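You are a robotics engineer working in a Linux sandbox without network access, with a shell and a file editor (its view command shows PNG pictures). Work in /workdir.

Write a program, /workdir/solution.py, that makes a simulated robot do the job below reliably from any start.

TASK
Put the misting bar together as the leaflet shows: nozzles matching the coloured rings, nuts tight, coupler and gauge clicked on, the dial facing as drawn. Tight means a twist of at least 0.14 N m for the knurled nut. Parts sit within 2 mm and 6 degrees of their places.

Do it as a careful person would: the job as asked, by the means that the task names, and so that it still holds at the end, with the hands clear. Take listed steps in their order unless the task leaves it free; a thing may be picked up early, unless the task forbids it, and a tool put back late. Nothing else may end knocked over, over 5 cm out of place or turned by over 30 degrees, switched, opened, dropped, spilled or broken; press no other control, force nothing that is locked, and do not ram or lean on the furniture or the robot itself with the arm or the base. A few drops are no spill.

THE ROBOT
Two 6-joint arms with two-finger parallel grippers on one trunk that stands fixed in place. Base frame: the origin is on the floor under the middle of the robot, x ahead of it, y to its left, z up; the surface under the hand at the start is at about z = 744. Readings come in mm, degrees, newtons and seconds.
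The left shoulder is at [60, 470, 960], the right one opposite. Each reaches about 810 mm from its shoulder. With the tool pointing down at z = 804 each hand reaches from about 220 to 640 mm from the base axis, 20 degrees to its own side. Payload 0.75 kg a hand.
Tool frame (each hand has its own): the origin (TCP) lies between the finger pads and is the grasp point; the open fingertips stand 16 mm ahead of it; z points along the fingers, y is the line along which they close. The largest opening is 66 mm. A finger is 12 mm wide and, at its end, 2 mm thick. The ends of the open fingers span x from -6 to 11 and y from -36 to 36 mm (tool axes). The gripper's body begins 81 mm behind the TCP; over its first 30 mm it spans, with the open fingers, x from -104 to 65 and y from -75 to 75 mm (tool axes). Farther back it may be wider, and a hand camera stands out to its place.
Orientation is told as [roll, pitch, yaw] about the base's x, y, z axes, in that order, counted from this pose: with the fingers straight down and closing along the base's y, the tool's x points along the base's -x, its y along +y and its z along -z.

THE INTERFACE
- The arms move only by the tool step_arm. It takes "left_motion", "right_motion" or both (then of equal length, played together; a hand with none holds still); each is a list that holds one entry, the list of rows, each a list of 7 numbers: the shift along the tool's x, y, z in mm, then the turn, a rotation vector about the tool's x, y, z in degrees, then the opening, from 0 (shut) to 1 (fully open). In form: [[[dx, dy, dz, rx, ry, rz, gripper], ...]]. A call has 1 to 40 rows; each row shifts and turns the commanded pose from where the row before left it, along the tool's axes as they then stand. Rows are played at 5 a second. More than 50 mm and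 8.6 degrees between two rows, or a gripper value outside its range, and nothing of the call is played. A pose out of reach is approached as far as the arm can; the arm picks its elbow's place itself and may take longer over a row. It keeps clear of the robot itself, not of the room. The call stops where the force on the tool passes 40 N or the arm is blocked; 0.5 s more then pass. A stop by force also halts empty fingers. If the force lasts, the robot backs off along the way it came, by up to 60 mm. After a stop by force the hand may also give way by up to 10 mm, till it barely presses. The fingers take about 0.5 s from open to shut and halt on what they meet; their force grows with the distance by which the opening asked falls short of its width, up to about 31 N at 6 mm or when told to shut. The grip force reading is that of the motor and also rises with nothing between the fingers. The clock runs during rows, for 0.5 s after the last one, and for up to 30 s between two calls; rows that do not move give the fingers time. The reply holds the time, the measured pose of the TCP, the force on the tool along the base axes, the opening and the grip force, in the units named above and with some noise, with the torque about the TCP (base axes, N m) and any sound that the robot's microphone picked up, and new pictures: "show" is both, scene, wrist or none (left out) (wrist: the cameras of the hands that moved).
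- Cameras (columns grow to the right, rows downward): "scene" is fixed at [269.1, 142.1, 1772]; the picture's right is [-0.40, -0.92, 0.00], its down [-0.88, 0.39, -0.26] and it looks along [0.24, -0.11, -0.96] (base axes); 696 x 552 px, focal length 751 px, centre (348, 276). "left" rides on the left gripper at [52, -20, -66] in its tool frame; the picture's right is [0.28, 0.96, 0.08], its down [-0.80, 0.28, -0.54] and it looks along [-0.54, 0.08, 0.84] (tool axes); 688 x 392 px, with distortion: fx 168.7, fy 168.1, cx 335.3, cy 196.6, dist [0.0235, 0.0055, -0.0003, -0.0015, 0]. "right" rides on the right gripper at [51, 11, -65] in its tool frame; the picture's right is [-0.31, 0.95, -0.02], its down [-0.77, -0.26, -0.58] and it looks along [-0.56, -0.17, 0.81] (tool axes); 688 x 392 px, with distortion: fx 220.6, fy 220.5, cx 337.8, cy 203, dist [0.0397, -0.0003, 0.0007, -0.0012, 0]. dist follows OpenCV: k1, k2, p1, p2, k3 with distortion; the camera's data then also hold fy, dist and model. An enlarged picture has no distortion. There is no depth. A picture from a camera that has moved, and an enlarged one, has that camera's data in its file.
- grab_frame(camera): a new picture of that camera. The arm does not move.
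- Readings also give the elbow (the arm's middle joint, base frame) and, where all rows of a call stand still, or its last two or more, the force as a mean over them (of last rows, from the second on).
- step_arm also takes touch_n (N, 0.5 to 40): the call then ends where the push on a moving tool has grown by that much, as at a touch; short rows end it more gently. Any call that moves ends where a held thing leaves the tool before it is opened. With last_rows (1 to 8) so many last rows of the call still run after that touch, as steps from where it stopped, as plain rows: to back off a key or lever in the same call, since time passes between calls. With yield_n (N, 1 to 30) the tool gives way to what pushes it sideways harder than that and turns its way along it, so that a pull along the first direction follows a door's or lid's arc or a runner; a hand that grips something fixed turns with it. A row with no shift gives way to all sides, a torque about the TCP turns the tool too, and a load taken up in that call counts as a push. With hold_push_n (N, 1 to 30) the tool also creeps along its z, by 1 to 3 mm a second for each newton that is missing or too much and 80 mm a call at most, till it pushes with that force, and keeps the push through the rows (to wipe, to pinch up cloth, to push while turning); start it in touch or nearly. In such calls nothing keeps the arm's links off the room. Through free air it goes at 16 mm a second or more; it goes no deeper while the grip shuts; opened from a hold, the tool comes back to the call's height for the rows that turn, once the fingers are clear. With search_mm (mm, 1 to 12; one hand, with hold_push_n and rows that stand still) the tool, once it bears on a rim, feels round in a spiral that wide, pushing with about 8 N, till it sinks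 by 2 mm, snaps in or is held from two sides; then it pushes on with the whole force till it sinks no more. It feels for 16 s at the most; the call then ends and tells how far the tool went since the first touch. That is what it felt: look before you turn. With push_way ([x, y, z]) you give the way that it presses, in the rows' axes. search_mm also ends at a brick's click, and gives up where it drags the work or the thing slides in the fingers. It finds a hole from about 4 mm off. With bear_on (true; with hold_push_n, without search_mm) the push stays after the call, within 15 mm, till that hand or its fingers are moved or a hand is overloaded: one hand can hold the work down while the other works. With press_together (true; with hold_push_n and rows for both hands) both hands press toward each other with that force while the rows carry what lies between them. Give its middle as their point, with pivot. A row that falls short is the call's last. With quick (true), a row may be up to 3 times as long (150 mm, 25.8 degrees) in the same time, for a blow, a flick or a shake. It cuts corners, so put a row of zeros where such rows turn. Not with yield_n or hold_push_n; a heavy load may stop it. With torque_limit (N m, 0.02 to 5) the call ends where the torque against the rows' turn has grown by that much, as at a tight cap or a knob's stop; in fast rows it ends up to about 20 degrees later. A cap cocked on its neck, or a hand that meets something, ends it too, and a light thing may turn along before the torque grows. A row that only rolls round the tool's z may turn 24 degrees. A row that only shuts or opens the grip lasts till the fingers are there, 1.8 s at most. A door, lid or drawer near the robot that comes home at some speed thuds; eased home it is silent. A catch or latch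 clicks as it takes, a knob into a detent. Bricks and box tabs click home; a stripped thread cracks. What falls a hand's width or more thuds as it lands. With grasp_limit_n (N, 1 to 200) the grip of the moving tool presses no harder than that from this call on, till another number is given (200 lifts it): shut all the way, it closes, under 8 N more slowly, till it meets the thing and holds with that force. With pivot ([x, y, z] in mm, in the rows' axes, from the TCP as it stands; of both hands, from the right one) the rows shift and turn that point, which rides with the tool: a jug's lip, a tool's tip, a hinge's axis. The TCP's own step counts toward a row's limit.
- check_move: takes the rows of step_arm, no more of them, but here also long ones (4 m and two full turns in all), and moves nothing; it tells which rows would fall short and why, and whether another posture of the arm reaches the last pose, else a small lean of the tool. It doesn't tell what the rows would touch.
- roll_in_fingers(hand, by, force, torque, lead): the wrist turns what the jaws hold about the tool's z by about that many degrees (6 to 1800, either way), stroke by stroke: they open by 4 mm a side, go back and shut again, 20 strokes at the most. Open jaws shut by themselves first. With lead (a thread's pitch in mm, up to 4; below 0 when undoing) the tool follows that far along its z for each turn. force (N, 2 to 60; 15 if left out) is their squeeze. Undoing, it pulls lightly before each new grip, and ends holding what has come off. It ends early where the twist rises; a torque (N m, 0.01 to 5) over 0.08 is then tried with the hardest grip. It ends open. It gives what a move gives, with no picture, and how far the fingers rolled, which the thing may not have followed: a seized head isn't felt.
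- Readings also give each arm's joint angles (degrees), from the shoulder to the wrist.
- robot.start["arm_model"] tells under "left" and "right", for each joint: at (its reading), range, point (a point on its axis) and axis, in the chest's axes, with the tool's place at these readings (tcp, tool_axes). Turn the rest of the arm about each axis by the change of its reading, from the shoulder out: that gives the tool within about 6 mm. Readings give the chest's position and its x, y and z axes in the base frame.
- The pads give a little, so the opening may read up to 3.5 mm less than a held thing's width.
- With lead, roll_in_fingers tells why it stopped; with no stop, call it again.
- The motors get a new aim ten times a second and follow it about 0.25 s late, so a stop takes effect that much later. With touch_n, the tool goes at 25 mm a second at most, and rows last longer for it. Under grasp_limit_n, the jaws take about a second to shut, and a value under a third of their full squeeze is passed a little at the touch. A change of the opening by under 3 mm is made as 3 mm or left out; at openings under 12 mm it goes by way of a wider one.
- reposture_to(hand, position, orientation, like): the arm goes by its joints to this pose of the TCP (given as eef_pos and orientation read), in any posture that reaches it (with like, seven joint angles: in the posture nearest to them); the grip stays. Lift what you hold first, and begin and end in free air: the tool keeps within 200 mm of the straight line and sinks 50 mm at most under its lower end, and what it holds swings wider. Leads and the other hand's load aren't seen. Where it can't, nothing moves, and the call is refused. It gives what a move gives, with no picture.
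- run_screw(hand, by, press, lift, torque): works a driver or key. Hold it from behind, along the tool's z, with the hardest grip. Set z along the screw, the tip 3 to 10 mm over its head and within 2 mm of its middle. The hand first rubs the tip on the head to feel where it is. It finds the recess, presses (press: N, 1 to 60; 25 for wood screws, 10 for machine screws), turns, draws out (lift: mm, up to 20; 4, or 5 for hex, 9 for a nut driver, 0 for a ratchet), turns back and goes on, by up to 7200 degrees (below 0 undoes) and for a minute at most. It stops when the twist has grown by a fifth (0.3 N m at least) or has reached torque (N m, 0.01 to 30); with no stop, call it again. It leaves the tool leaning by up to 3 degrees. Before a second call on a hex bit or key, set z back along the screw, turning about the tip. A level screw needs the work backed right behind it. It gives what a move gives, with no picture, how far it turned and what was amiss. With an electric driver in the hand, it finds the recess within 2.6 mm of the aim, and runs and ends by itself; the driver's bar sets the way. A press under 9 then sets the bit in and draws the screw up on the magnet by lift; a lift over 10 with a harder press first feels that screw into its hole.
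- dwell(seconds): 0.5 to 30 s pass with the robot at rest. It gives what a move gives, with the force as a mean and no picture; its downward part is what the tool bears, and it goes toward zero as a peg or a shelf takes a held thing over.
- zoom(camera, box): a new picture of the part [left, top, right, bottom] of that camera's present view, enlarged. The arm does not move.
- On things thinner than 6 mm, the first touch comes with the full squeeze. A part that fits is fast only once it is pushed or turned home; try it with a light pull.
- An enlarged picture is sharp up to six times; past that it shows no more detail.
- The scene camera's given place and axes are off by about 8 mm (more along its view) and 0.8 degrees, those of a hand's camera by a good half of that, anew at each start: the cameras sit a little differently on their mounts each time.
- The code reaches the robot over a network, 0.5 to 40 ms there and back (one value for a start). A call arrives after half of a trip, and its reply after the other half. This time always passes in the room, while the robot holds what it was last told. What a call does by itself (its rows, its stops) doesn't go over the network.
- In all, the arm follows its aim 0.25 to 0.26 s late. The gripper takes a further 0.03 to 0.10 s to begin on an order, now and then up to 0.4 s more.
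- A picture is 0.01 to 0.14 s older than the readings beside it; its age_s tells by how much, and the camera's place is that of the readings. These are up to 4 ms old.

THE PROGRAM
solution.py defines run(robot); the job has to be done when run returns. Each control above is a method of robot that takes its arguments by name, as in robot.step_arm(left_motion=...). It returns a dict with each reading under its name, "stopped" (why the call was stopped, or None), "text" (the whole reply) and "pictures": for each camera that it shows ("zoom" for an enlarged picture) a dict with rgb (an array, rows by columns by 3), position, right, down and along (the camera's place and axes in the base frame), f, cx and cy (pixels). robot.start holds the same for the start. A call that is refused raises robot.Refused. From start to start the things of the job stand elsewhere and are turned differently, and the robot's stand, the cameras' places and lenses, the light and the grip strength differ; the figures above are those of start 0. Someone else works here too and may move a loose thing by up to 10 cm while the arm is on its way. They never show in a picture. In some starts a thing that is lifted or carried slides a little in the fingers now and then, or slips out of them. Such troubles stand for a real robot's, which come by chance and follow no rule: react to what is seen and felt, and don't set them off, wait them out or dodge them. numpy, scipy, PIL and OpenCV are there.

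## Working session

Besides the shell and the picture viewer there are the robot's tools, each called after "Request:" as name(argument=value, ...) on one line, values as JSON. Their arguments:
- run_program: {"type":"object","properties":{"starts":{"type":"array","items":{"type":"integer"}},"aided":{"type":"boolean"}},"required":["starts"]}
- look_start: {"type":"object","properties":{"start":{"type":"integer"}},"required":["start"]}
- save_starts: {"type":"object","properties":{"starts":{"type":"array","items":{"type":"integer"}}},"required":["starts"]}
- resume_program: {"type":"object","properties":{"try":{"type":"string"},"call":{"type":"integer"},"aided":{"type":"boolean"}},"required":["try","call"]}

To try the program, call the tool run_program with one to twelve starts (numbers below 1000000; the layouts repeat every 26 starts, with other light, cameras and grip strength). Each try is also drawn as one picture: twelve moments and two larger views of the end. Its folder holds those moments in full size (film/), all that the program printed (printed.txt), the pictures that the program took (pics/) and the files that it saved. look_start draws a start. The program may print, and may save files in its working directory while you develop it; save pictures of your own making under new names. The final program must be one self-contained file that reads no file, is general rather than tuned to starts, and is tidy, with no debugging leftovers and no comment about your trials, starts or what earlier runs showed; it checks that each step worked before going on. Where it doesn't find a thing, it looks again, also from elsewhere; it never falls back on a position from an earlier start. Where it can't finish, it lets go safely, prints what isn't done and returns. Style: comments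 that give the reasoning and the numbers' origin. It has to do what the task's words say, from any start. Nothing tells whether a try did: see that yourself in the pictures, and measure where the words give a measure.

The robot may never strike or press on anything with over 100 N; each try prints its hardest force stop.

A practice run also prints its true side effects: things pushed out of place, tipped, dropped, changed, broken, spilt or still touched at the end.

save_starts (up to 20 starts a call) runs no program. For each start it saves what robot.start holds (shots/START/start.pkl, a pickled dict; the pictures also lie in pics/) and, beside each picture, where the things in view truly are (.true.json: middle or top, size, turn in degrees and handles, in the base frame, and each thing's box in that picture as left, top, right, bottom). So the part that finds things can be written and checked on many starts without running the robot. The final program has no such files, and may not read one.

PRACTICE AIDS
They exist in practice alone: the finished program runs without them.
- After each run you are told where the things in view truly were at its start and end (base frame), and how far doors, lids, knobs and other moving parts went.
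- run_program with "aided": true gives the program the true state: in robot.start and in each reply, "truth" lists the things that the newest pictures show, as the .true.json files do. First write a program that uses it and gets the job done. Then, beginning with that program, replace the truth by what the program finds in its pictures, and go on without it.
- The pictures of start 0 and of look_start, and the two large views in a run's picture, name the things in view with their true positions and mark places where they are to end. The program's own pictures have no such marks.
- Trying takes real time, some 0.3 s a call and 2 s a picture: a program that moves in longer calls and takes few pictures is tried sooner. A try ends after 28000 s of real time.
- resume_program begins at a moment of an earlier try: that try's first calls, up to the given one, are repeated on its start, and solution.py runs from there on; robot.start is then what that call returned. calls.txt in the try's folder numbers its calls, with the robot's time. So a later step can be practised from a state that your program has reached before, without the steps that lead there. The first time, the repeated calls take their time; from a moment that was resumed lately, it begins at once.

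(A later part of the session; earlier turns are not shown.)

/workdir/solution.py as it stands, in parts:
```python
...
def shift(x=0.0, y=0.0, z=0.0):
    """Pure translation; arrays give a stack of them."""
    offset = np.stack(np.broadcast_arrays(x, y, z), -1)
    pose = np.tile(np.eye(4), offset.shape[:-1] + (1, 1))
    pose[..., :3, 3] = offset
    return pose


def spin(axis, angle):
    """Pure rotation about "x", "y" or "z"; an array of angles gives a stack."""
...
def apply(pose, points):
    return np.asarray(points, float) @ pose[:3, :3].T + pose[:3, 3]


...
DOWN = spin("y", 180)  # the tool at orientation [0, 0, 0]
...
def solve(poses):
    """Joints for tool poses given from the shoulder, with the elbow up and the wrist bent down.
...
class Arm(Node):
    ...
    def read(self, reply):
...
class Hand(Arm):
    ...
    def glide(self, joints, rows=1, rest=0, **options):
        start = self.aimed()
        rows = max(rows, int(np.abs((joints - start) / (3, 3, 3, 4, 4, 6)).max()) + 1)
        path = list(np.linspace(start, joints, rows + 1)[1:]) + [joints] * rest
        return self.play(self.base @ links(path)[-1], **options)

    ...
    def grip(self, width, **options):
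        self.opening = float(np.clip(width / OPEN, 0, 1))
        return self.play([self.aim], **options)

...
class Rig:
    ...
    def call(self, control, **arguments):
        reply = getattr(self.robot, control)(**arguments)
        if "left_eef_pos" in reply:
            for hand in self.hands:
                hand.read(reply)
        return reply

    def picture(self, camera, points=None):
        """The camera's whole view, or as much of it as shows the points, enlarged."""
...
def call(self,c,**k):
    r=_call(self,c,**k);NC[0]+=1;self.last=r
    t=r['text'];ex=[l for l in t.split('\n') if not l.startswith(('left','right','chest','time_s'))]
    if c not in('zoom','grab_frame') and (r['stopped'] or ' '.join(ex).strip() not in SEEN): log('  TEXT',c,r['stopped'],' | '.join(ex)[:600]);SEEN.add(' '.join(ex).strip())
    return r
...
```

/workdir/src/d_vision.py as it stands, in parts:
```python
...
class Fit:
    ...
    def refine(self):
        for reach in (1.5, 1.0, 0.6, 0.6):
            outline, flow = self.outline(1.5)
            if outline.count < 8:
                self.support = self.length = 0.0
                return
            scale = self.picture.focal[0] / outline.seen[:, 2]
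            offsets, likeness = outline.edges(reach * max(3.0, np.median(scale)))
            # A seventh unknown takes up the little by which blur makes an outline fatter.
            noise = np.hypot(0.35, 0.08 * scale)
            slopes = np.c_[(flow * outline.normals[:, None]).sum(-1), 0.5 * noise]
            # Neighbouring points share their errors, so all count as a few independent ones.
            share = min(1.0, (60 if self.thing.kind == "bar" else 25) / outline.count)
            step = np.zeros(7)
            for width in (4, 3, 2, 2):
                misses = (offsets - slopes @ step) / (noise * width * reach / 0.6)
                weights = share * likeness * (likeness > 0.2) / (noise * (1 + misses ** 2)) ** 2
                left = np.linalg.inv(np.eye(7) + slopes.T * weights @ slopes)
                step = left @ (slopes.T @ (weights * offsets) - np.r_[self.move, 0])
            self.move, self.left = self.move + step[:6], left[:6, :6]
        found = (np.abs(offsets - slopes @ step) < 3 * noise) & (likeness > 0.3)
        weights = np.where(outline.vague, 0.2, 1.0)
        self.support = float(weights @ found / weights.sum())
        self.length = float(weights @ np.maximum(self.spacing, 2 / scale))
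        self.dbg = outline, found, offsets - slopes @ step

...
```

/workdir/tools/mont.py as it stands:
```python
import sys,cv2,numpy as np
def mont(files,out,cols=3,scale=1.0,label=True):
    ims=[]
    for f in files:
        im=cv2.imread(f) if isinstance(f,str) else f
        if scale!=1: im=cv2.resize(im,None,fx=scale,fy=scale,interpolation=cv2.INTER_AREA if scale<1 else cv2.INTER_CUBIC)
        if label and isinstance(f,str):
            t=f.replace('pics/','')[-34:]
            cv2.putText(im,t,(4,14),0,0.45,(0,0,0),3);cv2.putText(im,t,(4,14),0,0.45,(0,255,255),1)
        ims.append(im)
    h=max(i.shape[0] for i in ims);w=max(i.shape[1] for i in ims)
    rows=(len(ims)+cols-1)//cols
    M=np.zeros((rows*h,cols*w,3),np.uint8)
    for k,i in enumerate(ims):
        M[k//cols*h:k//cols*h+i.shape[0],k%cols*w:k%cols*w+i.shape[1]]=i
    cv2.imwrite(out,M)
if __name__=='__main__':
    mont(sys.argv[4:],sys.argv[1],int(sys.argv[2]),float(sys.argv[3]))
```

View /workdir/v/a.png

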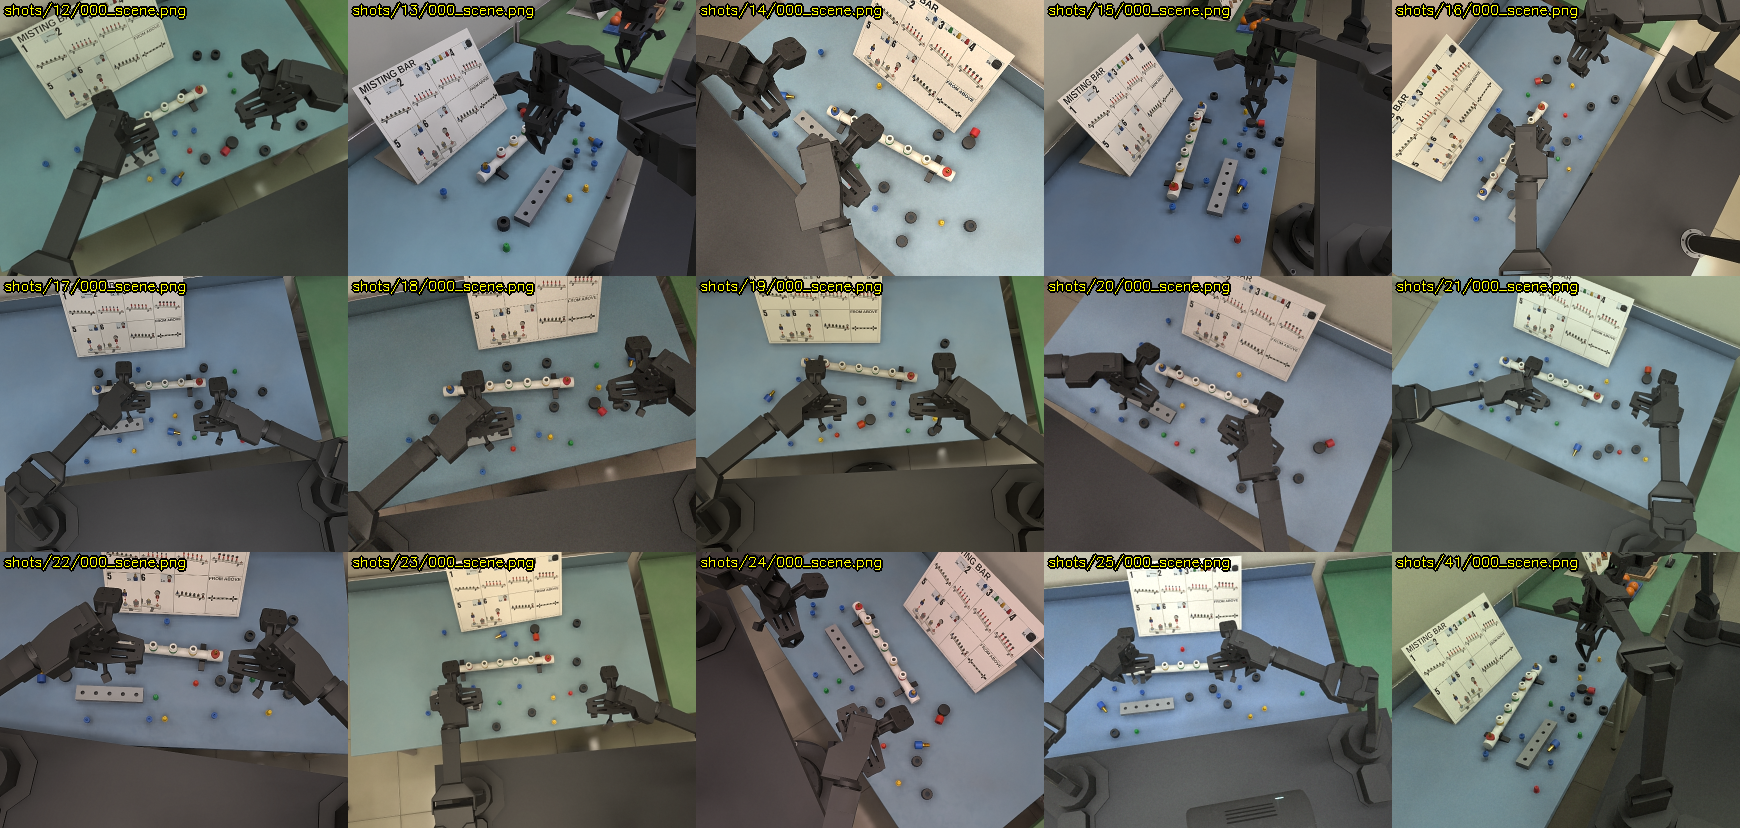

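```bash
cd /workdir && df -h . | tail -1 && cat > tools/build.py <<'E'
"""python3 tools/build.py [--final] [--skip=xyz] [extra.py ...] : src/*.py (+extras) -> solution.py ; lines ending in '# DBG' are dropped by --final"""
import glob,sys
def text(extra=(),skip='',final=False):
    fs=[f for f in sorted(glob.glob('/workdir/src/*.py')) if f.split('/')[-1][0] not in skip]+list(extra)
    t='\n\n\n'.join(open(f).read().strip('\n') for f in fs)+'\n'
    return ''.join(l for l in t.splitlines(True) if not(final and l.rstrip().endswith('# DBG')))
def load(g,skip=''):
    for f in sorted(glob.glob('/workdir/src/*.py')):
        if f.split('/')[-1][0] not in skip: exec(compile(open(f).read(),f,'exec'),g)
if __name__=='__main__':
    a=sys.argv[1:];skip=''.join(x[7:] for x in a if x.startswith('--skip='))
    open('/workdir/solution.py','w').write(text([x for x in a if x[:2]!='--'],skip,'--final' in a))
E
sed -i 's/        self.dbg = outline, found, offsets - slopes @ step/&  # DBG/' src/d_vision.py
cat > exp/x2.py <<'E'
import pickle
def run(robot):
    rig=Rig(robot);rec=[robot.start];call=rig.call
    def c(n,**k):
        r=call(n,**k);rec.append((n,k,r));return r
    rig.call=c
    def pose(h,inward,r,z,tilt,yaw):
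        s=-np.sign(h.base[1,3]);return solve(spin('z',s*inward)@shift(r,0,z+744-960)@spin('z',-s*yaw)@spin('y',tilt)@DOWN)
    for h in rig.hands: h.glide(pose(h,0,200,300,0,0),rest=1)
    rig.picture(rig.scene);H,W=rig.scene.lens['rgb'].shape[:2]
    for a in(0,.45):
        for b in(0,.45): c('zoom',camera='scene',box=[round(a*W),round(b*H),round((a+.55)*W),round((b+.55)*H)])
    for h in rig.hands:
        for k,p in enumerate(((5,400,230,15,0),(35,470,200,20,25),(62,470,190,-10,50))):
            h.glide(pose(h,*p),rest=1)
            if k==1:
                for w in(40,66):
                    h.grip(w);rig.picture(h.camera,apply(h.pose(),[(0,-45,16),(0,45,16),(0,0,-20),(10,0,30)]))
            rig.picture(h.camera)
        h.glide(pose(h,0,200,300,0,0))
    pickle.dump(rec,open('rec.pkl','wb'));print([r[2]['stopped'] for r in rec[1:] if r[2].get('stopped')])
E
python3 tools/build.py exp/x2.py
```

```text
/dev/vda        252G  1.9G   80G   3% /
```

Request:
run_program(starts=[0,1,2,3,4,5,6,7,8,9,10,11])

```text
start 0: the program ran to its end; ended at 43 s after 29 calls; force stops 0; side effects: none; picture: runs/020_start0/film.png
truly, at the start (base frame, mm): misting bar middle [537.0, 41.0, 776.0], turned -95.0 degrees; strainer middle [406.0, 421.0, 762.0], turned -83.0 degrees; red nozzle middle [379.0, 61.0, 753.0], turned 150.0 degrees; strainer middle [586.0, 342.0, 762.0], turned 46.0 degrees; yellow nozzle middle [586.0, -237.0, 753.0], turned -91.0 degrees; strainer middle [613.0, 58.0, 762.0], turned 168.0 degrees; green nozzle middle [333.0, 250.0, 753.0], turned 146.0 degrees; strainer middle [321.0, 125.0, 762.0], turned -40.0 degrees; green nozzle middle [605.0, -85.0, 753.0], turned -84.0 degrees; strainer middle [420.0, 21.0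, 762.0], turned 142.0 degrees; yellow nozzle middle [320.0, 54.0, 753.0], turned -11.0 degrees; knurled nut middle [312.0, -73.0, 754.0], turned 142.0 degrees; knurled nut middle [406.0, -102.0, 754.0], turned 23.0 degrees; knurled nut middle [446.0, -310.0, 754.0], turned -175.0 degrees; knurled nut middle [368.0, -250.0, 754.0], turned -49.0 degrees; knurled nut middle [485.0, 287.0, 754.0], turned 136.0 degrees
truly, at the end (base frame, mm): misting bar middle [537.0, 41.0, 776.0], turned -95.0 degrees; strainer middle [406.0, 421.0, 762.0], turned -83.0 degrees; red nozzle middle [379.0, 61.0, 753.0], turned 150.0 degrees; strainer middle [586.0, 342.0, 762.0], turned 46.0 degrees; yellow nozzle middle [586.0, -237.0, 753.0], turned -91.0 degrees; strainer middle [613.0, 58.0, 762.0], turned 168.0 degrees; green nozzle middle [333.0, 250.0, 753.0], turned 146.0 degrees; strainer middle [321.0, 125.0, 762.0], turned -40.0 degrees; green nozzle middle [605.0, -85.0, 753.0], turned -84.0 degrees; strainer middle [420.0, 21.0, 762.0], turned 142.0 degrees; yellow nozzle middle [320.0, 54.0, 753.0], turned -11.0 degrees; knurled nut middle [312.0, -73.0, 754.0], turned 142.0 degrees; knurled nut middle [406.0, -102.0, 754.0], turned 23.0 degrees; knurled nut middle [446.0, -310.0, 754.0], turned -175.0 degrees; knurled nut middle [368.0, -250.0, 754.0], turned -49.0 degrees; knurled nut middle [485.0, 287.0, 754.0], turned 136.0 degrees
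[]

start 1: the program ran to its end; ended at 42 s after 29 calls; force stops 0; side effects: none; picture: runs/020_start1/film.png
truly, at the start (base frame, mm): misting bar middle [521.0, 30.0, 779.0], turned -91.0 degrees; strainer middle [319.0, 237.0, 765.0], turned 176.0 degrees; red nozzle middle [607.0, 95.0, 756.0], turned 19.0 degrees; strainer middle [409.0, -73.0, 765.0], turned 21.0 degrees; yellow nozzle middle [297.0, 113.0, 756.0], turned -135.0 degrees; strainer middle [621.0, 193.0, 765.0], turned -19.0 degrees; green nozzle middle [412.0, -332.0, 756.0], turned 21.0 degrees; strainer middle [589.0, -112.0, 765.0], turned 92.0 degrees; green nozzle middle [397.0, 3.0, 756.0], turned 47.0 degrees; strainer middle [516.0, 334.0, 765.0], turned 86.0 degrees; yellow nozzle middle [374.0, -148.0, 756.0], turned 151.0 degrees; knurled nut middle [574.0, 346.0, 757.0], turned 176.0 degrees; knurled nut middle [608.0, -149.0, 757.0], turned 157.0 degrees; knurled nut middle [330.0, -141.0, 757.0], turned 108.0 degrees; knurled nut middle [629.0, -193.0, 757.0], turned 33.0 degrees; knurled nut middle [337.0, 17.0, 757.0], turned -113.0 degrees
truly, at the end (base frame, mm): misting bar middle [521.0, 30.0, 779.0], turned -91.0 degrees; strainer middle [319.0, 237.0, 765.0], turned 176.0 degrees; red nozzle middle [607.0, 95.0, 756.0], turned 19.0 degrees; strainer middle [409.0, -73.0, 765.0], turned 21.0 degrees; yellow nozzle middle [297.0, 113.0, 756.0], turned -135.0 degrees; strainer middle [621.0, 193.0, 765.0], turned -19.0 degrees; green nozzle middle [412.0, -332.0, 756.0], turned 21.0 degrees; strainer middle [589.0, -112.0, 765.0], turned 92.0 degrees; green nozzle middle [397.0, 3.0, 756.0], turned 47.0 degrees; strainer middle [516.0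, 334.0, 765.0], turned 86.0 degrees; yellow nozzle middle [374.0, -148.0, 756.0], turned 151.0 degrees; knurled nut middle [574.0, 346.0, 757.0], turned 176.0 degrees; knurled nut middle [608.0, -149.0, 757.0], turned 157.0 degrees; knurled nut middle [330.0, -141.0, 757.0], turned 108.0 degrees; knurled nut middle [629.0, -193.0, 757.0], turned 33.0 degrees; knurled nut middle [337.0, 17.0, 757.0], turned -113.0 degrees
[]

start 2: the program ran to its end; ended at 42 s after 29 calls; force stops 0; side effects: none; picture: runs/020_start2/film.png
truly, at the start (base frame, mm): misting bar middle [557.0, -164.0, 779.0], turned -86.0 degrees; strainer middle [625.0, 21.0, 765.0], turned 61.0 degrees; red nozzle middle [470.0, -532.0, 756.0], turned -116.0 degrees; strainer middle [462.0, -129.0, 765.0], turned -94.0 degrees; yellow nozzle middle [321.0, -60.0, 756.0], turned -106.0 degrees; strainer middle [462.0, -216.0, 765.0], turned -177.0 degrees; green nozzle middle [722.0, -348.0, 756.0], turned -23.0 degrees; strainer middle [341.0, -157.0, 765.0], turned 35.0 degrees; green nozzle middle [477.0, -171.0, 756.0], turned -157.0 degrees; strainer middle [349.0, -106.0, 765.0], turned 9.0 degrees; yellow nozzle middle [488.0, -460.0, 756.0], turned -37.0 degrees; knurled nut middle [398.0, -402.0, 758.0], turned 143.0 degrees; knurled nut middle [388.0, -217.0, 758.0], turned 21.0 degrees; knurled nut middle [651.0, -206.0, 758.0], turned -122.0 degrees; knurled nut middle [485.0, -348.0, 758.0], turned 11.0 degrees; knurled nut middle [322.0, -349.0, 758.0], turned 38.0 degrees
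truly, at the end (base frame, mm): misting bar middle [557.0, -164.0, 779.0], turned -86.0 degrees; strainer middle [625.0, 21.0, 765.0], turned 61.0 degrees; red nozzle middle [470.0, -532.0, 756.0], turned -116.0 degrees; strainer middle [462.0, -129.0, 765.0], turned -94.0 degrees; yellow nozzle middle [321.0, -60.0, 756.0], turned -106.0 degrees; strainer middle [462.0, -216.0, 765.0], turned -177.0 degrees; green nozzle middle [722.0, -348.0, 756.0], turned -23.0 degrees; strainer middle [341.0, -157.0, 765.0], turned 35.0 degrees; green nozzle middle [477.0, -171.0, 756.0], turned -157.0 degrees; strainer middle [349.0, -106.0, 765.0], turned 9.0 degrees; yellow nozzle middle [488.0, -460.0, 756.0], turned -37.0 degrees; knurled nut middle [398.0, -402.0, 758.0], turned 143.0 degrees; knurled nut middle [388.0, -217.0, 758.0], turned 21.0 degrees; knurled nut middle [651.0, -206.0, 758.0], turned -122.0 degrees; knurled nut middle [485.0, -348.0, 758.0], turned 11.0 degrees; knurled nut middle [322.0, -349.0, 758.0], turned 38.0 degrees
[]

start 3: the program ran to its end; ended at 42 s after 29 calls; force stops 0; side effects: none; picture: runs/020_start3/film.png
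truly, at the start (base frame, mm): misting bar middle [488.0, 32.0, 773.0], turned -101.0 degrees; strainer middle [504.0, 403.0, 760.0], turned -138.0 degrees; red nozzle middle [610.0, -326.0, 751.0], turned 64.0 degrees; strainer middle [389.0, -161.0, 760.0], turned 14.0 degrees; yellow nozzle middle [298.0, 55.0, 751.0], turned 169.0 degrees; strainer middle [592.0, 144.0, 760.0], turned -129.0 degrees; green nozzle middle [268.0, 20.0, 751.0], turned 4.0 degrees; strainer middle [569.0, -69.0, 760.0], turned -141.0 degrees; green nozzle middle [294.0, 213.0, 751.0], turned 82.0 degrees; strainer middle [297.0, -93.0, 760.0], turned 96.0 degrees; yellow nozzle middle [400.0, -299.0, 751.0], turned 118.0 degrees; knurled nut middle [412.0, 53.0, 752.0], turned 57.0 degrees; knurled nut middle [488.0, -377.0, 752.0], turned -164.0 degrees; knurled nut middle [317.0, -355.0, 752.0], turned -149.0 degrees; knurled nut middle [515.0, -274.0, 752.0], turned -161.0 degrees; knurled nut middle [306.0, -21.0, 752.0], turned 72.0 degrees
truly, at the end (base frame, mm): misting bar middle [488.0, 32.0, 773.0], turned -101.0 degrees; strainer middle [504.0, 403.0, 760.0], turned -138.0 degrees; red nozzle middle [610.0, -326.0, 751.0], turned 64.0 degrees; strainer middle [389.0, -161.0, 760.0], turned 14.0 degrees; yellow nozzle middle [298.0, 55.0, 751.0], turned 169.0 degrees; strainer middle [592.0, 144.0, 760.0], turned -129.0 degrees; green nozzle middle [268.0, 20.0, 751.0], turned 4.0 degrees; strainer middle [569.0, -69.0, 760.0], turned -141.0 degrees; green nozzle middle [294.0, 213.0, 751.0], turned 82.0 degrees; strainer middle [297.0, -93.0, 760.0], turned 96.0 degrees; yellow nozzle middle [400.0, -299.0, 751.0], turned 118.0 degrees; knurled nut middle [412.0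, 53.0, 752.0], turned 57.0 degrees; knurled nut middle [488.0, -377.0, 752.0], turned -164.0 degrees; knurled nut middle [317.0, -355.0, 752.0], turned -149.0 degrees; knurled nut middle [515.0, -274.0, 752.0], turned -161.0 degrees; knurled nut middle [306.0, -21.0, 752.0], turned 72.0 degrees
[]

start 4: the program ran to its end; ended at 43 s after 29 calls; force stops 0; side effects: none; picture: runs/020_start4/film.png
truly, at the start (base frame, mm): misting bar middle [530.0, -32.0, 767.0], turned -91.0 degrees; strainer middle [444.0, -81.0, 753.0], turned 97.0 degrees; red nozzle middle [503.0, -343.0, 744.0], turned 63.0 degrees; strainer middle [437.0, 241.0, 753.0], turned -63.0 degrees; yellow nozzle middle [376.0, -95.0, 744.0], turned 174.0 degrees; strainer middle [586.0, 197.0, 753.0], turned 161.0 degrees; green nozzle middle [418.0, -196.0, 744.0], turned 143.0 degrees; strainer middle [360.0, 221.0, 753.0], turned 90.0 degrees; green nozzle middle [460.0, 160.0, 744.0], turned 24.0 degrees; strainer middle [289.0, -100.0, 753.0], turned 35.0 degrees; yellow nozzle middle [352.0, 60.0, 744.0], turned -117.0 degrees; knurled nut middle [621.0, -125.0, 745.0], turned -129.0 degrees; knurled nut middle [377.0, -142.0, 745.0], turned 35.0 degrees; knurled nut middle [387.0, -375.0, 745.0], turned -139.0 degrees; knurled nut middle [325.0, -440.0, 745.0], turned 94.0 degrees; knurled nut middle [403.0, -287.0, 745.0], turned 166.0 degrees
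truly, at the end (base frame, mm): misting bar middle [530.0, -32.0, 767.0], turned -91.0 degrees; strainer middle [444.0, -81.0, 753.0], turned 97.0 degrees; red nozzle middle [503.0, -343.0, 744.0], turned 63.0 degrees; strainer middle [437.0, 241.0, 753.0], turned -63.0 degrees; yellow nozzle middle [376.0, -95.0, 744.0], turned 174.0 degrees; strainer middle [586.0, 197.0, 753.0], turned 161.0 degrees; green nozzle middle [418.0, -196.0, 744.0], turned 143.0 degrees; strainer middle [360.0, 221.0, 753.0], turned 90.0 degrees; green nozzle middle [460.0, 160.0, 744.0], turned 24.0 degrees; strainer middle [289.0, -100.0, 753.0], turned 35.0 degrees; yellow nozzle middle [352.0, 60.0, 744.0], turned -117.0 degrees; knurled nut middle [621.0, -125.0, 745.0], turned -129.0 degrees; knurled nut middle [377.0, -142.0, 745.0], turned 35.0 degrees; knurled nut middle [387.0, -375.0, 745.0], turned -139.0 degrees; knurled nut middle [325.0, -440.0, 745.0], turned 94.0 degrees; knurled nut middle [403.0, -287.0, 745.0], turned 166.0 degrees
[]

start 5: the program ran to its end; ended at 42 s after 29 calls; force stops 0; side effects: none; picture: runs/020_start5/film.png
truly, at the start (base frame, mm): misting bar middle [461.0, -73.0, 776.0], turned -76.0 degrees; strainer middle [262.0, -420.0, 762.0], turned 51.0 degrees; red nozzle middle [385.0, 166.0, 753.0], turned -58.0 degrees; strainer middle [340.0, 318.0, 762.0], turned -128.0 degrees; yellow nozzle middle [563.0, -168.0, 753.0], turned -11.0 degrees; strainer middle [344.0, 266.0, 762.0], turned 20.0 degrees; green nozzle middle [621.0, -358.0, 753.0], turned -124.0 degrees; strainer middle [302.0, -260.0, 762.0], turned 51.0 degrees; green nozzle middle [259.0, 130.0, 753.0], turned 161.0 degrees; strainer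 middle [549.0, -134.0, 762.0], turned -81.0 degrees; yellow nozzle middle [352.0, -245.0, 753.0], turned -155.0 degrees; knurled nut middle [537.0, -442.0, 755.0], turned -165.0 degrees; knurled nut middle [562.0, -307.0, 755.0], turned 147.0 degrees; knurled nut middle [377.0, -160.0, 755.0], turned 128.0 degrees; knurled nut middle [422.0, -370.0, 755.0], turned 63.0 degrees; knurled nut middle [283.0, -113.0, 755.0], turned -71.0 degrees
truly, at the end (base frame, mm): misting bar middle [461.0, -73.0, 776.0], turned -76.0 degrees; strainer middle [262.0, -420.0, 762.0], turned 51.0 degrees; red nozzle middle [385.0, 166.0, 753.0], turned -58.0 degrees; strainer middle [340.0, 318.0, 762.0], turned -128.0 degrees; yellow nozzle middle [563.0, -168.0, 753.0], turned -11.0 degrees; strainer middle [344.0, 266.0, 762.0], turned 20.0 degrees; green nozzle middle [621.0, -358.0, 753.0], turned -124.0 degrees; strainer middle [302.0, -260.0, 762.0], turned 51.0 degrees; green nozzle middle [259.0, 130.0, 753.0], turned 161.0 degrees; strainer middle [549.0, -134.0, 762.0], turned -81.0 degrees; yellow nozzle middle [352.0, -245.0, 753.0], turned -155.0 degrees; knurled nut middle [537.0, -442.0, 755.0], turned -165.0 degrees; knurled nut middle [562.0, -307.0, 755.0], turned 147.0 degrees; knurled nut middle [377.0, -160.0, 755.0], turned 128.0 degrees; knurled nut middle [422.0, -370.0, 755.0], turned 63.0 degrees; knurled nut middle [283.0, -113.0, 755.0], turned -71.0 degrees
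[]

start 6: the program ran to its end; ended at 43 s after 29 calls; force stops 0; side effects: none; picture: runs/020_start6/film.png
truly, at the start (base frame, mm): misting bar middle [496.0, -49.0, 769.0], turned -108.0 degrees; strainer middle [433.0, 275.0, 755.0], turned 45.0 degrees; red nozzle middle [373.0, -141.0, 746.0], turned 180.0 degrees; strainer middle [344.0, -105.0, 755.0], turned -122.0 degrees; yellow nozzle middle [291.0, -238.0, 746.0], turned -105.0 degrees; strainer middle [271.0, 50.0, 755.0], turned -5.0 degrees; green nozzle middle [475.0, 256.0, 746.0], turned -45.0 degrees; strainer middle [647.0, 173.0, 755.0], turned -167.0 degrees; green nozzle middle [417.0, -38.0, 746.0], turned 163.0 degrees; strainer middle [564.0, 216.0, 755.0], turned 79.0 degrees; yellow nozzle middle [324.0, 150.0, 746.0], turned 68.0 degrees; knurled nut middle [444.0, -427.0, 748.0], turned 16.0 degrees; knurled nut middle [433.0, -295.0, 748.0], turned -77.0 degrees; knurled nut middle [347.0, -192.0, 748.0], turned -114.0 degrees; knurled nut middle [327.0, 49.0, 748.0], turned -175.0 degrees; knurled nut middle [678.0, -395.0, 748.0], turned -91.0 degrees
truly, at the end (base frame, mm): misting bar middle [496.0, -49.0, 769.0], turned -108.0 degrees; strainer middle [433.0, 275.0, 755.0], turned 45.0 degrees; red nozzle middle [373.0, -141.0, 746.0], turned 180.0 degrees; strainer middle [344.0, -105.0, 755.0], turned -122.0 degrees; yellow nozzle middle [291.0, -238.0, 746.0], turned -105.0 degrees; strainer middle [271.0, 50.0, 755.0], turned -5.0 degrees; green nozzle middle [475.0, 256.0, 746.0], turned -45.0 degrees; strainer middle [647.0, 173.0, 755.0], turned -167.0 degrees; green nozzle middle [417.0, -38.0, 746.0], turned 163.0 degrees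; strainer middle [564.0, 216.0, 755.0], turned 79.0 degrees; yellow nozzle middle [324.0, 150.0, 746.0], turned 68.0 degrees; knurled nut middle [444.0, -427.0, 748.0], turned 16.0 degrees; knurled nut middle [433.0, -295.0, 748.0], turned -77.0 degrees; knurled nut middle [347.0, -192.0, 748.0], turned -114.0 degrees; knurled nut middle [327.0, 49.0, 748.0], turned -175.0 degrees; knurled nut middle [678.0, -395.0, 748.0], turned -91.0 degrees
[]

start 7: the program ran to its end; ended at 42 s after 29 calls; force stops 0; side effects: none; picture: runs/020_start7/film.png
truly, at the start (base frame, mm): misting bar middle [490.0, 49.0, 781.0], turned -90.0 degrees; strainer middle [363.0, 49.0, 768.0], turned 156.0 degrees; red nozzle middle [694.0, -142.0, 759.0], turned 145.0 degrees; strainer middle [285.0, 26.0, 768.0], turned 95.0 degrees; yellow nozzle middle [322.0, -155.0, 759.0], turned -96.0 degrees; strainer middle [364.0, -17.0, 768.0], turned -72.0 degrees; green nozzle middle [333.0, -255.0, 759.0], turned -44.0 degrees; strainer middle [262.0, 200.0, 768.0], turned 10.0 degrees; green nozzle middle [400.0, -255.0, 759.0], turned -151.0 degrees; strainer middle [400.0, 362.0, 768.0], turned -102.0 degrees; yellow nozzle middle [412.0, -33.0, 759.0], turned 15.0 degrees; knurled nut middle [595.0, 145.0, 760.0], turned -18.0 degrees; knurled nut middle [494.0, -201.0, 760.0], turned 164.0 degrees; knurled nut middle [297.0, -47.0, 760.0], turned 103.0 degrees; knurled nut middle [299.0, 366.0, 760.0], turned -47.0 degrees; knurled nut middle [365.0, -71.0, 760.0], turned 66.0 degrees
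truly, at the end (base frame, mm): misting bar middle [490.0, 49.0, 781.0], turned -90.0 degrees; strainer middle [363.0, 49.0, 768.0], turned 156.0 degrees; red nozzle middle [694.0, -142.0, 759.0], turned 145.0 degrees; strainer middle [285.0, 26.0, 768.0], turned 95.0 degrees; yellow nozzle middle [322.0, -155.0, 759.0], turned -96.0 degrees; strainer middle [364.0, -17.0, 768.0], turned -72.0 degrees; green nozzle middle [333.0, -255.0, 759.0], turned -44.0 degrees; strainer middle [262.0, 200.0, 768.0], turned 10.0 degrees; green nozzle middle [400.0, -255.0, 759.0], turned -151.0 degrees; strainer middle [400.0, 362.0, 768.0], turned -102.0 degrees; yellow nozzle middle [412.0, -33.0, 759.0], turned 15.0 degrees; knurled nut middle [595.0, 145.0, 760.0], turned -18.0 degrees; knurled nut middle [494.0, -201.0, 760.0], turned 164.0 degrees; knurled nut middle [297.0, -47.0, 760.0], turned 103.0 degrees; knurled nut middle [299.0, 366.0, 760.0], turned -47.0 degrees; knurled nut middle [365.0, -71.0, 760.0], turned 66.0 degrees
[]

start 8: the program ran to its end; ended at 42 s after 29 calls; force stops 0; side effects: none; picture: runs/020_start8/film.png
truly, at the start (base frame, mm): misting bar middle [533.0, -6.0, 768.0], turned -96.0 degrees; strainer middle [335.0, 72.0, 754.0], turned -111.0 degrees; red nozzle middle [651.0, -71.0, 745.0], turned -112.0 degrees; strainer middle [398.0, 320.0, 754.0], turned -85.0 degrees; yellow nozzle middle [621.0, -271.0, 745.0], turned -84.0 degrees; strainer middle [658.0, 135.0, 754.0], turned 91.0 degrees; green nozzle middle [441.0, -213.0, 745.0], turned -5.0 degrees; strainer middle [601.0, 254.0, 754.0], turned 90.0 degrees; green nozzle middle [382.0, -146.0, 745.0], turned -73.0 degrees; strainer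 middle [314.0, -158.0, 754.0], turned -139.0 degrees; yellow nozzle middle [347.0, -323.0, 745.0], turned -61.0 degrees; knurled nut middle [629.0, 14.0, 746.0], turned 125.0 degrees; knurled nut middle [450.0, 206.0, 746.0], turned 159.0 degrees; knurled nut middle [514.0, -319.0, 746.0], turned 21.0 degrees; knurled nut middle [541.0, -270.0, 746.0], turned 162.0 degrees; knurled nut middle [616.0, -353.0, 746.0], turned -130.0 degrees
truly, at the end (base frame, mm): misting bar middle [533.0, -6.0, 768.0], turned -96.0 degrees; strainer middle [335.0, 72.0, 754.0], turned -111.0 degrees; red nozzle middle [651.0, -71.0, 745.0], turned -112.0 degrees; strainer middle [398.0, 320.0, 754.0], turned -85.0 degrees; yellow nozzle middle [621.0, -271.0, 745.0], turned -84.0 degrees; strainer middle [658.0, 135.0, 754.0], turned 91.0 degrees; green nozzle middle [441.0, -213.0, 745.0], turned -5.0 degrees; strainer middle [601.0, 254.0, 754.0], turned 90.0 degrees; green nozzle middle [382.0, -146.0, 745.0], turned -73.0 degrees; strainer middle [314.0, -158.0, 754.0], turned -139.0 degrees; yellow nozzle middle [347.0, -323.0, 745.0], turned -61.0 degrees; knurled nut middle [629.0, 14.0, 746.0], turned 125.0 degrees; knurled nut middle [450.0, 206.0, 746.0], turned 159.0 degrees; knurled nut middle [514.0, -319.0, 746.0], turned 21.0 degrees; knurled nut middle [541.0, -270.0, 746.0], turned 162.0 degrees; knurled nut middle [616.0, -353.0, 746.0], turned -130.0 degrees
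[]

start 9: the program ran to its end; ended at 43 s after 29 calls; force stops 0; side effects: none; picture: runs/020_start9/film.png
truly, at the start (base frame, mm): misting bar middle [528.0, 48.0, 781.0], turned -94.0 degrees; strainer middle [353.0, 204.0, 768.0], turned -1.0 degrees; red nozzle middle [391.0, -1.0, 759.0], turned 145.0 degrees; strainer middle [378.0, 45.0, 768.0], turned -38.0 degrees; yellow nozzle middle [307.0, 31.0, 759.0], turned 8.0 degrees; strainer middle [609.0, 121.0, 768.0], turned 140.0 degrees; green nozzle middle [630.0, -140.0, 759.0], turned 99.0 degrees; strainer middle [622.0, 51.0, 768.0], turned 95.0 degrees; green nozzle middle [433.0, -17.0, 759.0], turned -19.0 degrees; strainer middle [452.0, 126.0, 768.0], turned -84.0 degrees; yellow nozzle middle [335.0, 157.0, 759.0], turned 152.0 degrees; knurled nut middle [404.0, -196.0, 760.0], turned -93.0 degrees; knurled nut middle [389.0, -292.0, 760.0], turned -2.0 degrees; knurled nut middle [488.0, -297.0, 760.0], turned 4.0 degrees; knurled nut middle [354.0, -132.0, 760.0], turned -72.0 degrees; knurled nut middle [256.0, -197.0, 760.0], turned 149.0 degrees
truly, at the end (base frame, mm): misting bar middle [528.0, 48.0, 781.0], turned -94.0 degrees; strainer middle [353.0, 204.0, 768.0], turned -1.0 degrees; red nozzle middle [391.0, -1.0, 759.0], turned 145.0 degrees; strainer middle [378.0, 45.0, 768.0], turned -38.0 degrees; yellow nozzle middle [307.0, 31.0, 759.0], turned 8.0 degrees; strainer middle [609.0, 121.0, 768.0], turned 140.0 degrees; green nozzle middle [630.0, -140.0, 759.0], turned 99.0 degrees; strainer middle [622.0, 51.0, 768.0], turned 95.0 degrees; green nozzle middle [433.0, -17.0, 759.0], turned -19.0 degrees; strainer middle [452.0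, 126.0, 768.0], turned -84.0 degrees; yellow nozzle middle [335.0, 157.0, 759.0], turned 152.0 degrees; knurled nut middle [404.0, -196.0, 760.0], turned -93.0 degrees; knurled nut middle [389.0, -292.0, 760.0], turned -2.0 degrees; knurled nut middle [488.0, -297.0, 760.0], turned 4.0 degrees; knurled nut middle [354.0, -132.0, 760.0], turned -72.0 degrees; knurled nut middle [256.0, -197.0, 760.0], turned 149.0 degrees
[]

start 10: the program ran to its end; ended at 43 s after 29 calls; force stops 0; side effects: none; picture: runs/020_start10/film.png
truly, at the start (base frame, mm): misting bar middle [501.0, 208.0, 770.0], turned -97.0 degrees; strainer middle [573.0, 99.0, 756.0], turned 158.0 degrees; red nozzle middle [411.0, -71.0, 747.0], turned 128.0 degrees; strainer middle [619.0, 327.0, 756.0], turned 74.0 degrees; yellow nozzle middle [450.0, -170.0, 747.0], turned 69.0 degrees; strainer middle [331.0, 328.0, 756.0], turned 169.0 degrees; green nozzle middle [394.0, 93.0, 747.0], turned 121.0 degrees; strainer middle [498.0, 518.0, 756.0], turned 32.0 degrees; green nozzle middle [382.0, 60.0, 747.0], turned 146.0 degrees; strainer middle [305.0, 258.0, 756.0], turned 143.0 degrees; yellow nozzle middle [337.0, 124.0, 747.0], turned -100.0 degrees; knurled nut middle [380.0, -177.0, 749.0], turned 16.0 degrees; knurled nut middle [596.0, 62.0, 749.0], turned -87.0 degrees; knurled nut middle [278.0, 18.0, 749.0], turned 29.0 degrees; knurled nut middle [596.0, 268.0, 749.0], turned -73.0 degrees; knurled nut middle [582.0, 407.0, 749.0], turned -84.0 degrees
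truly, at the end (base frame, mm): misting bar middle [501.0, 208.0, 770.0], turned -97.0 degrees; strainer middle [573.0, 99.0, 756.0], turned 158.0 degrees; red nozzle middle [411.0, -71.0, 747.0], turned 128.0 degrees; strainer middle [619.0, 327.0, 756.0], turned 74.0 degrees; yellow nozzle middle [450.0, -170.0, 747.0], turned 69.0 degrees; strainer middle [331.0, 328.0, 756.0], turned 169.0 degrees; green nozzle middle [394.0, 93.0, 747.0], turned 121.0 degrees; strainer middle [498.0, 518.0, 756.0], turned 32.0 degrees; green nozzle middle [382.0, 60.0, 747.0], turned 146.0 degrees; strainer middle [305.0, 258.0, 756.0], turned 143.0 degrees; yellow nozzle middle [337.0, 124.0, 747.0], turned -100.0 degrees; knurled nut middle [380.0, -177.0, 749.0], turned 16.0 degrees; knurled nut middle [596.0, 62.0, 749.0], turned -87.0 degrees; knurled nut middle [278.0, 18.0, 749.0], turned 29.0 degrees; knurled nut middle [596.0, 268.0, 749.0], turned -73.0 degrees; knurled nut middle [582.0, 407.0, 749.0], turned -84.0 degrees
[]

start 11: the program ran to its end; ended at 45 s after 29 calls; force stops 0; side effects: none; picture: runs/020_start11/film.png
truly, at the start (base frame, mm): misting bar middle [514.0, -76.0, 768.0], turned -102.0 degrees; strainer middle [354.0, -57.0, 755.0], turned 24.0 degrees; red nozzle middle [567.0, -302.0, 746.0], turned -141.0 degrees; strainer middle [412.0, 229.0, 755.0], turned 36.0 degrees; yellow nozzle middle [297.0, 68.0, 746.0], turned -52.0 degrees; strainer middle [589.0, 179.0, 755.0], turned 89.0 degrees; green nozzle middle [563.0, -474.0, 746.0], turned 28.0 degrees; strainer middle [651.0, 171.0, 755.0], turned 57.0 degrees; green nozzle middle [329.0, -311.0, 746.0], turned 101.0 degrees; strainer middle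 [323.0, 105.0, 755.0], turned -120.0 degrees; yellow nozzle middle [641.0, -345.0, 746.0], turned 180.0 degrees; knurled nut middle [393.0, -184.0, 747.0], turned 138.0 degrees; knurled nut middle [474.0, 172.0, 747.0], turned 124.0 degrees; knurled nut middle [406.0, -250.0, 747.0], turned -125.0 degrees; knurled nut middle [411.0, -548.0, 747.0], turned 171.0 degrees; knurled nut middle [451.0, -387.0, 747.0], turned 104.0 degrees
truly, at the end (base frame, mm): misting bar middle [514.0, -76.0, 768.0], turned -102.0 degrees; strainer middle [354.0, -57.0, 755.0], turned 24.0 degrees; red nozzle middle [567.0, -302.0, 746.0], turned -141.0 degrees; strainer middle [412.0, 229.0, 755.0], turned 36.0 degrees; yellow nozzle middle [297.0, 68.0, 746.0], turned -52.0 degrees; strainer middle [589.0, 179.0, 755.0], turned 89.0 degrees; green nozzle middle [563.0, -474.0, 746.0], turned 28.0 degrees; strainer middle [651.0, 171.0, 755.0], turned 57.0 degrees; green nozzle middle [329.0, -311.0, 746.0], turned 101.0 degrees; strainer middle [323.0, 105.0, 755.0], turned -120.0 degrees; yellow nozzle middle [641.0, -345.0, 746.0], turned 180.0 degrees; knurled nut middle [393.0, -184.0, 747.0], turned 138.0 degrees; knurled nut middle [474.0, 172.0, 747.0], turned 124.0 degrees; knurled nut middle [406.0, -250.0, 747.0], turned -125.0 degrees; knurled nut middle [411.0, -548.0, 747.0], turned 171.0 degrees; knurled nut middle [451.0, -387.0, 747.0], turned 104.0 degrees
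[]
```

Request:
run_program(starts=[13,15,23,24])

```text
start 13: the program ran to its end; ended at 43 s after 29 calls; force stops 0; side effects: none; picture: runs/021_start13/film.png
truly, at the start (base frame, mm): misting bar middle [526.0, -26.0, 770.0], turned -100.0 degrees; strainer middle [626.0, 264.0, 757.0], turned -86.0 degrees; red nozzle middle [286.0, -380.0, 748.0], turned 55.0 degrees; strainer middle [315.0, -62.0, 757.0], turned 23.0 degrees; yellow nozzle middle [295.0, 76.0, 748.0], turned -55.0 degrees; strainer middle [298.0, -6.0, 757.0], turned 44.0 degrees; green nozzle middle [408.0, 324.0, 748.0], turned 76.0 degrees; strainer middle [360.0, -34.0, 757.0], turned -32.0 degrees; green nozzle middle [382.0, -90.0, 748.0], turned 103.0 degrees; strainer middle [383.0, -159.0, 757.0], turned 21.0 degrees; yellow nozzle middle [324.0, 127.0, 748.0], turned -124.0 degrees; knurled nut middle [371.0, 13.0, 749.0], turned 67.0 degrees; knurled nut middle [443.0, 273.0, 749.0], turned -96.0 degrees; knurled nut middle [528.0, -404.0, 749.0], turned 95.0 degrees; knurled nut middle [510.0, -294.0, 749.0], turned 47.0 degrees; hose coupler middle [327.0, -113.0, 751.0], turned -21.0 degrees
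truly, at the end (base frame, mm): misting bar middle [526.0, -26.0, 770.0], turned -100.0 degrees; strainer middle [626.0, 264.0, 757.0], turned -86.0 degrees; red nozzle middle [286.0, -380.0, 748.0], turned 55.0 degrees; strainer middle [315.0, -62.0, 757.0], turned 23.0 degrees; yellow nozzle middle [295.0, 76.0, 748.0], turned -55.0 degrees; strainer middle [298.0, -6.0, 757.0], turned 44.0 degrees; green nozzle middle [408.0, 324.0, 748.0], turned 76.0 degrees; strainer middle [360.0, -34.0, 757.0], turned -32.0 degrees; green nozzle middle [382.0, -90.0, 748.0], turned 103.0 degrees; strainer middle [383.0, -159.0, 757.0], turned 21.0 degrees; yellow nozzle middle [324.0, 127.0, 748.0], turned -124.0 degrees; knurled nut middle [371.0, 13.0, 749.0], turned 67.0 degrees; knurled nut middle [443.0, 273.0, 749.0], turned -96.0 degrees; knurled nut middle [528.0, -404.0, 749.0], turned 95.0 degrees; knurled nut middle [471.0, -434.0, 749.0], turned 121.0 degrees; knurled nut middle [510.0, -294.0, 749.0], turned 47.0 degrees
[]

start 15: the program ran to its end; ended at 42 s after 29 calls; force stops 0; side effects: none; picture: runs/021_start15/film.png
truly, at the start (base frame, mm): misting bar middle [585.0, 147.0, 776.0], turned 94.0 degrees; strainer middle [557.0, 388.0, 762.0], turned -86.0 degrees; red nozzle middle [365.0, 428.0, 753.0], turned -33.0 degrees; strainer middle [362.0, 338.0, 762.0], turned 74.0 degrees; yellow nozzle middle [408.0, -232.0, 753.0], turned 31.0 degrees; strainer middle [422.0, 111.0, 762.0], turned 78.0 degrees; green nozzle middle [327.0, 185.0, 753.0], turned -125.0 degrees; strainer middle [490.0, 280.0, 762.0], turned -98.0 degrees; green nozzle middle [478.0, 88.0, 753.0], turned 23.0 degrees; strainer middle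 [418.0, 31.0, 762.0], turned 156.0 degrees; yellow nozzle middle [437.0, -89.0, 753.0], turned 48.0 degrees; knurled nut middle [361.0, 22.0, 754.0], turned 55.0 degrees; knurled nut middle [581.0, -156.0, 754.0], turned 178.0 degrees; knurled nut middle [453.0, -152.0, 754.0], turned -176.0 degrees; knurled nut middle [381.0, 124.0, 754.0], turned 24.0 degrees; knurled nut middle [294.0, 48.0, 754.0], turned 138.0 degrees
truly, at the end (base frame, mm): misting bar middle [585.0, 147.0, 776.0], turned 94.0 degrees; strainer middle [557.0, 388.0, 762.0], turned -86.0 degrees; red nozzle middle [365.0, 428.0, 753.0], turned -33.0 degrees; strainer middle [362.0, 338.0, 762.0], turned 74.0 degrees; yellow nozzle middle [408.0, -232.0, 753.0], turned 31.0 degrees; strainer middle [422.0, 111.0, 762.0], turned 78.0 degrees; green nozzle middle [327.0, 185.0, 753.0], turned -125.0 degrees; strainer middle [490.0, 280.0, 762.0], turned -98.0 degrees; green nozzle middle [478.0, 88.0, 753.0], turned 23.0 degrees; strainer middle [418.0, 31.0, 762.0], turned 156.0 degrees; yellow nozzle middle [437.0, -89.0, 753.0], turned 48.0 degrees; knurled nut middle [361.0, 22.0, 754.0], turned 55.0 degrees; knurled nut middle [581.0, -156.0, 754.0], turned 178.0 degrees; knurled nut middle [453.0, -152.0, 754.0], turned -176.0 degrees; knurled nut middle [381.0, 124.0, 754.0], turned 24.0 degrees; knurled nut middle [294.0, 48.0, 754.0], turned 138.0 degrees
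[]

start 23: the program ran to its end; ended at 42 s after 29 calls; force stops 0; side effects: none; picture: runs/021_start23/film.png
truly, at the start (base frame, mm): misting bar middle [547.0, 345.0, 780.0], turned -89.0 degrees; strainer middle [703.0, 559.0, 767.0], turned 37.0 degrees; red nozzle middle [412.0, 80.0, 758.0], turned -24.0 degrees; strainer middle [377.0, 634.0, 767.0], turned -131.0 degrees; yellow nozzle middle [305.0, 157.0, 758.0], turned -53.0 degrees; strainer middle [464.0, 456.0, 767.0], turned -159.0 degrees; green nozzle middle [398.0, 360.0, 758.0], turned -26.0 degrees; strainer middle [628.0, 275.0, 767.0], turned 180.0 degrees; green nozzle middle [297.0, 580.0, 758.0], turned -50.0 degrees; strainer middle [452.0, 278.0, 767.0], turned -10.0 degrees; yellow nozzle middle [400.0, 149.0, 758.0], turned 72.0 degrees; knurled nut middle [304.0, 379.0, 759.0], turned 107.0 degrees; knurled nut middle [425.0, 28.0, 759.0], turned 178.0 degrees; knurled nut middle [701.0, 19.0, 759.0], turned -171.0 degrees; knurled nut middle [347.0, 239.0, 759.0], turned 115.0 degrees; knurled nut middle [536.0, 40.0, 759.0], turned -22.0 degrees
truly, at the end (base frame, mm): misting bar middle [547.0, 345.0, 780.0], turned -89.0 degrees; strainer middle [703.0, 559.0, 767.0], turned 37.0 degrees; red nozzle middle [412.0, 80.0, 758.0], turned -24.0 degrees; strainer middle [377.0, 634.0, 767.0], turned -131.0 degrees; yellow nozzle middle [305.0, 157.0, 758.0], turned -53.0 degrees; strainer middle [464.0, 456.0, 767.0], turned -159.0 degrees; green nozzle middle [398.0, 360.0, 758.0], turned -26.0 degrees; strainer middle [628.0, 275.0, 767.0], turned 180.0 degrees; green nozzle middle [297.0, 580.0, 758.0], turned -50.0 degrees; strainer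 middle [452.0, 278.0, 767.0], turned -10.0 degrees; yellow nozzle middle [400.0, 149.0, 758.0], turned 72.0 degrees; knurled nut middle [304.0, 379.0, 759.0], turned 107.0 degrees; knurled nut middle [425.0, 28.0, 759.0], turned 178.0 degrees; knurled nut middle [701.0, 19.0, 759.0], turned -171.0 degrees; knurled nut middle [347.0, 239.0, 759.0], turned 115.0 degrees; knurled nut middle [536.0, 40.0, 759.0], turned -22.0 degrees
[]

start 24: the program ran to its end; ended at 42 s after 29 calls; force stops 0; side effects: none; picture: runs/021_start24/film.png
truly, at the start (base frame, mm): misting bar middle [576.0, 168.0, 766.0], turned 91.0 degrees; strainer middle [414.0, 93.0, 753.0], turned -133.0 degrees; red nozzle middle [419.0, -120.0, 744.0], turned 93.0 degrees; strainer middle [520.0, 390.0, 753.0], turned -129.0 degrees; yellow nozzle middle [463.0, -67.0, 744.0], turned -133.0 degrees; strainer middle [432.0, 450.0, 753.0], turned -180.0 degrees; green nozzle middle [335.0, 132.0, 744.0], turned -42.0 degrees; strainer middle [416.0, 419.0, 753.0], turned -137.0 degrees; green nozzle middle [389.0, 144.0, 744.0], turned 26.0 degrees; strainer middle [326.0, 192.0, 753.0], turned -146.0 degrees; yellow nozzle middle [406.0, -241.0, 744.0], turned 147.0 degrees; knurled nut middle [477.0, 11.0, 745.0], turned -145.0 degrees; knurled nut middle [410.0, 10.0, 745.0], turned -119.0 degrees; knurled nut middle [464.0, -308.0, 745.0], turned 70.0 degrees; knurled nut middle [311.0, 410.0, 745.0], turned 137.0 degrees; knurled nut middle [486.0, -211.0, 745.0], turned 34.0 degrees
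truly, at the end (base frame, mm): misting bar middle [576.0, 168.0, 766.0], turned 91.0 degrees; strainer middle [414.0, 93.0, 753.0], turned -133.0 degrees; red nozzle middle [419.0, -120.0, 744.0], turned 93.0 degrees; strainer middle [520.0, 390.0, 753.0], turned -129.0 degrees; yellow nozzle middle [463.0, -67.0, 744.0], turned -133.0 degrees; strainer middle [432.0, 450.0, 753.0], turned -180.0 degrees; green nozzle middle [335.0, 132.0, 744.0], turned -42.0 degrees; strainer middle [416.0, 419.0, 753.0], turned -137.0 degrees; green nozzle middle [389.0, 144.0, 744.0], turned 26.0 degrees; strainer middle [326.0, 192.0, 753.0], turned -146.0 degrees; yellow nozzle middle [406.0, -241.0, 744.0], turned 147.0 degrees; knurled nut middle [477.0, 11.0, 745.0], turned -145.0 degrees; knurled nut middle [410.0, 10.0, 745.0], turned -119.0 degrees; knurled nut middle [464.0, -308.0, 745.0], turned 70.0 degrees; knurled nut middle [311.0, 410.0, 745.0], turned 137.0 degrees; knurled nut middle [486.0, -211.0, 745.0], turned 34.0 degrees
[]
```

```bash
cd /workdir
ls runs/020_start3/pics | grep png | tr '\n' ' '; rm -f v/a.png; python3 tools/mont.py v/a.png 4 0.62 $(ls runs/020_start3/pics/*.png | grep -v 000_)
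```

```text
000_left.png 000_right.png 000_scene.png 004_scene.png 005_zoom.png 006_zoom.png 007_zoom.png 008_zoom.png 010_left.png 014_zoom.png 016_zoom.png 017_left.png 020_left.png 024_right.png 027_zoom.png 029_zoom.png 030_right.png 033_right.png 
```

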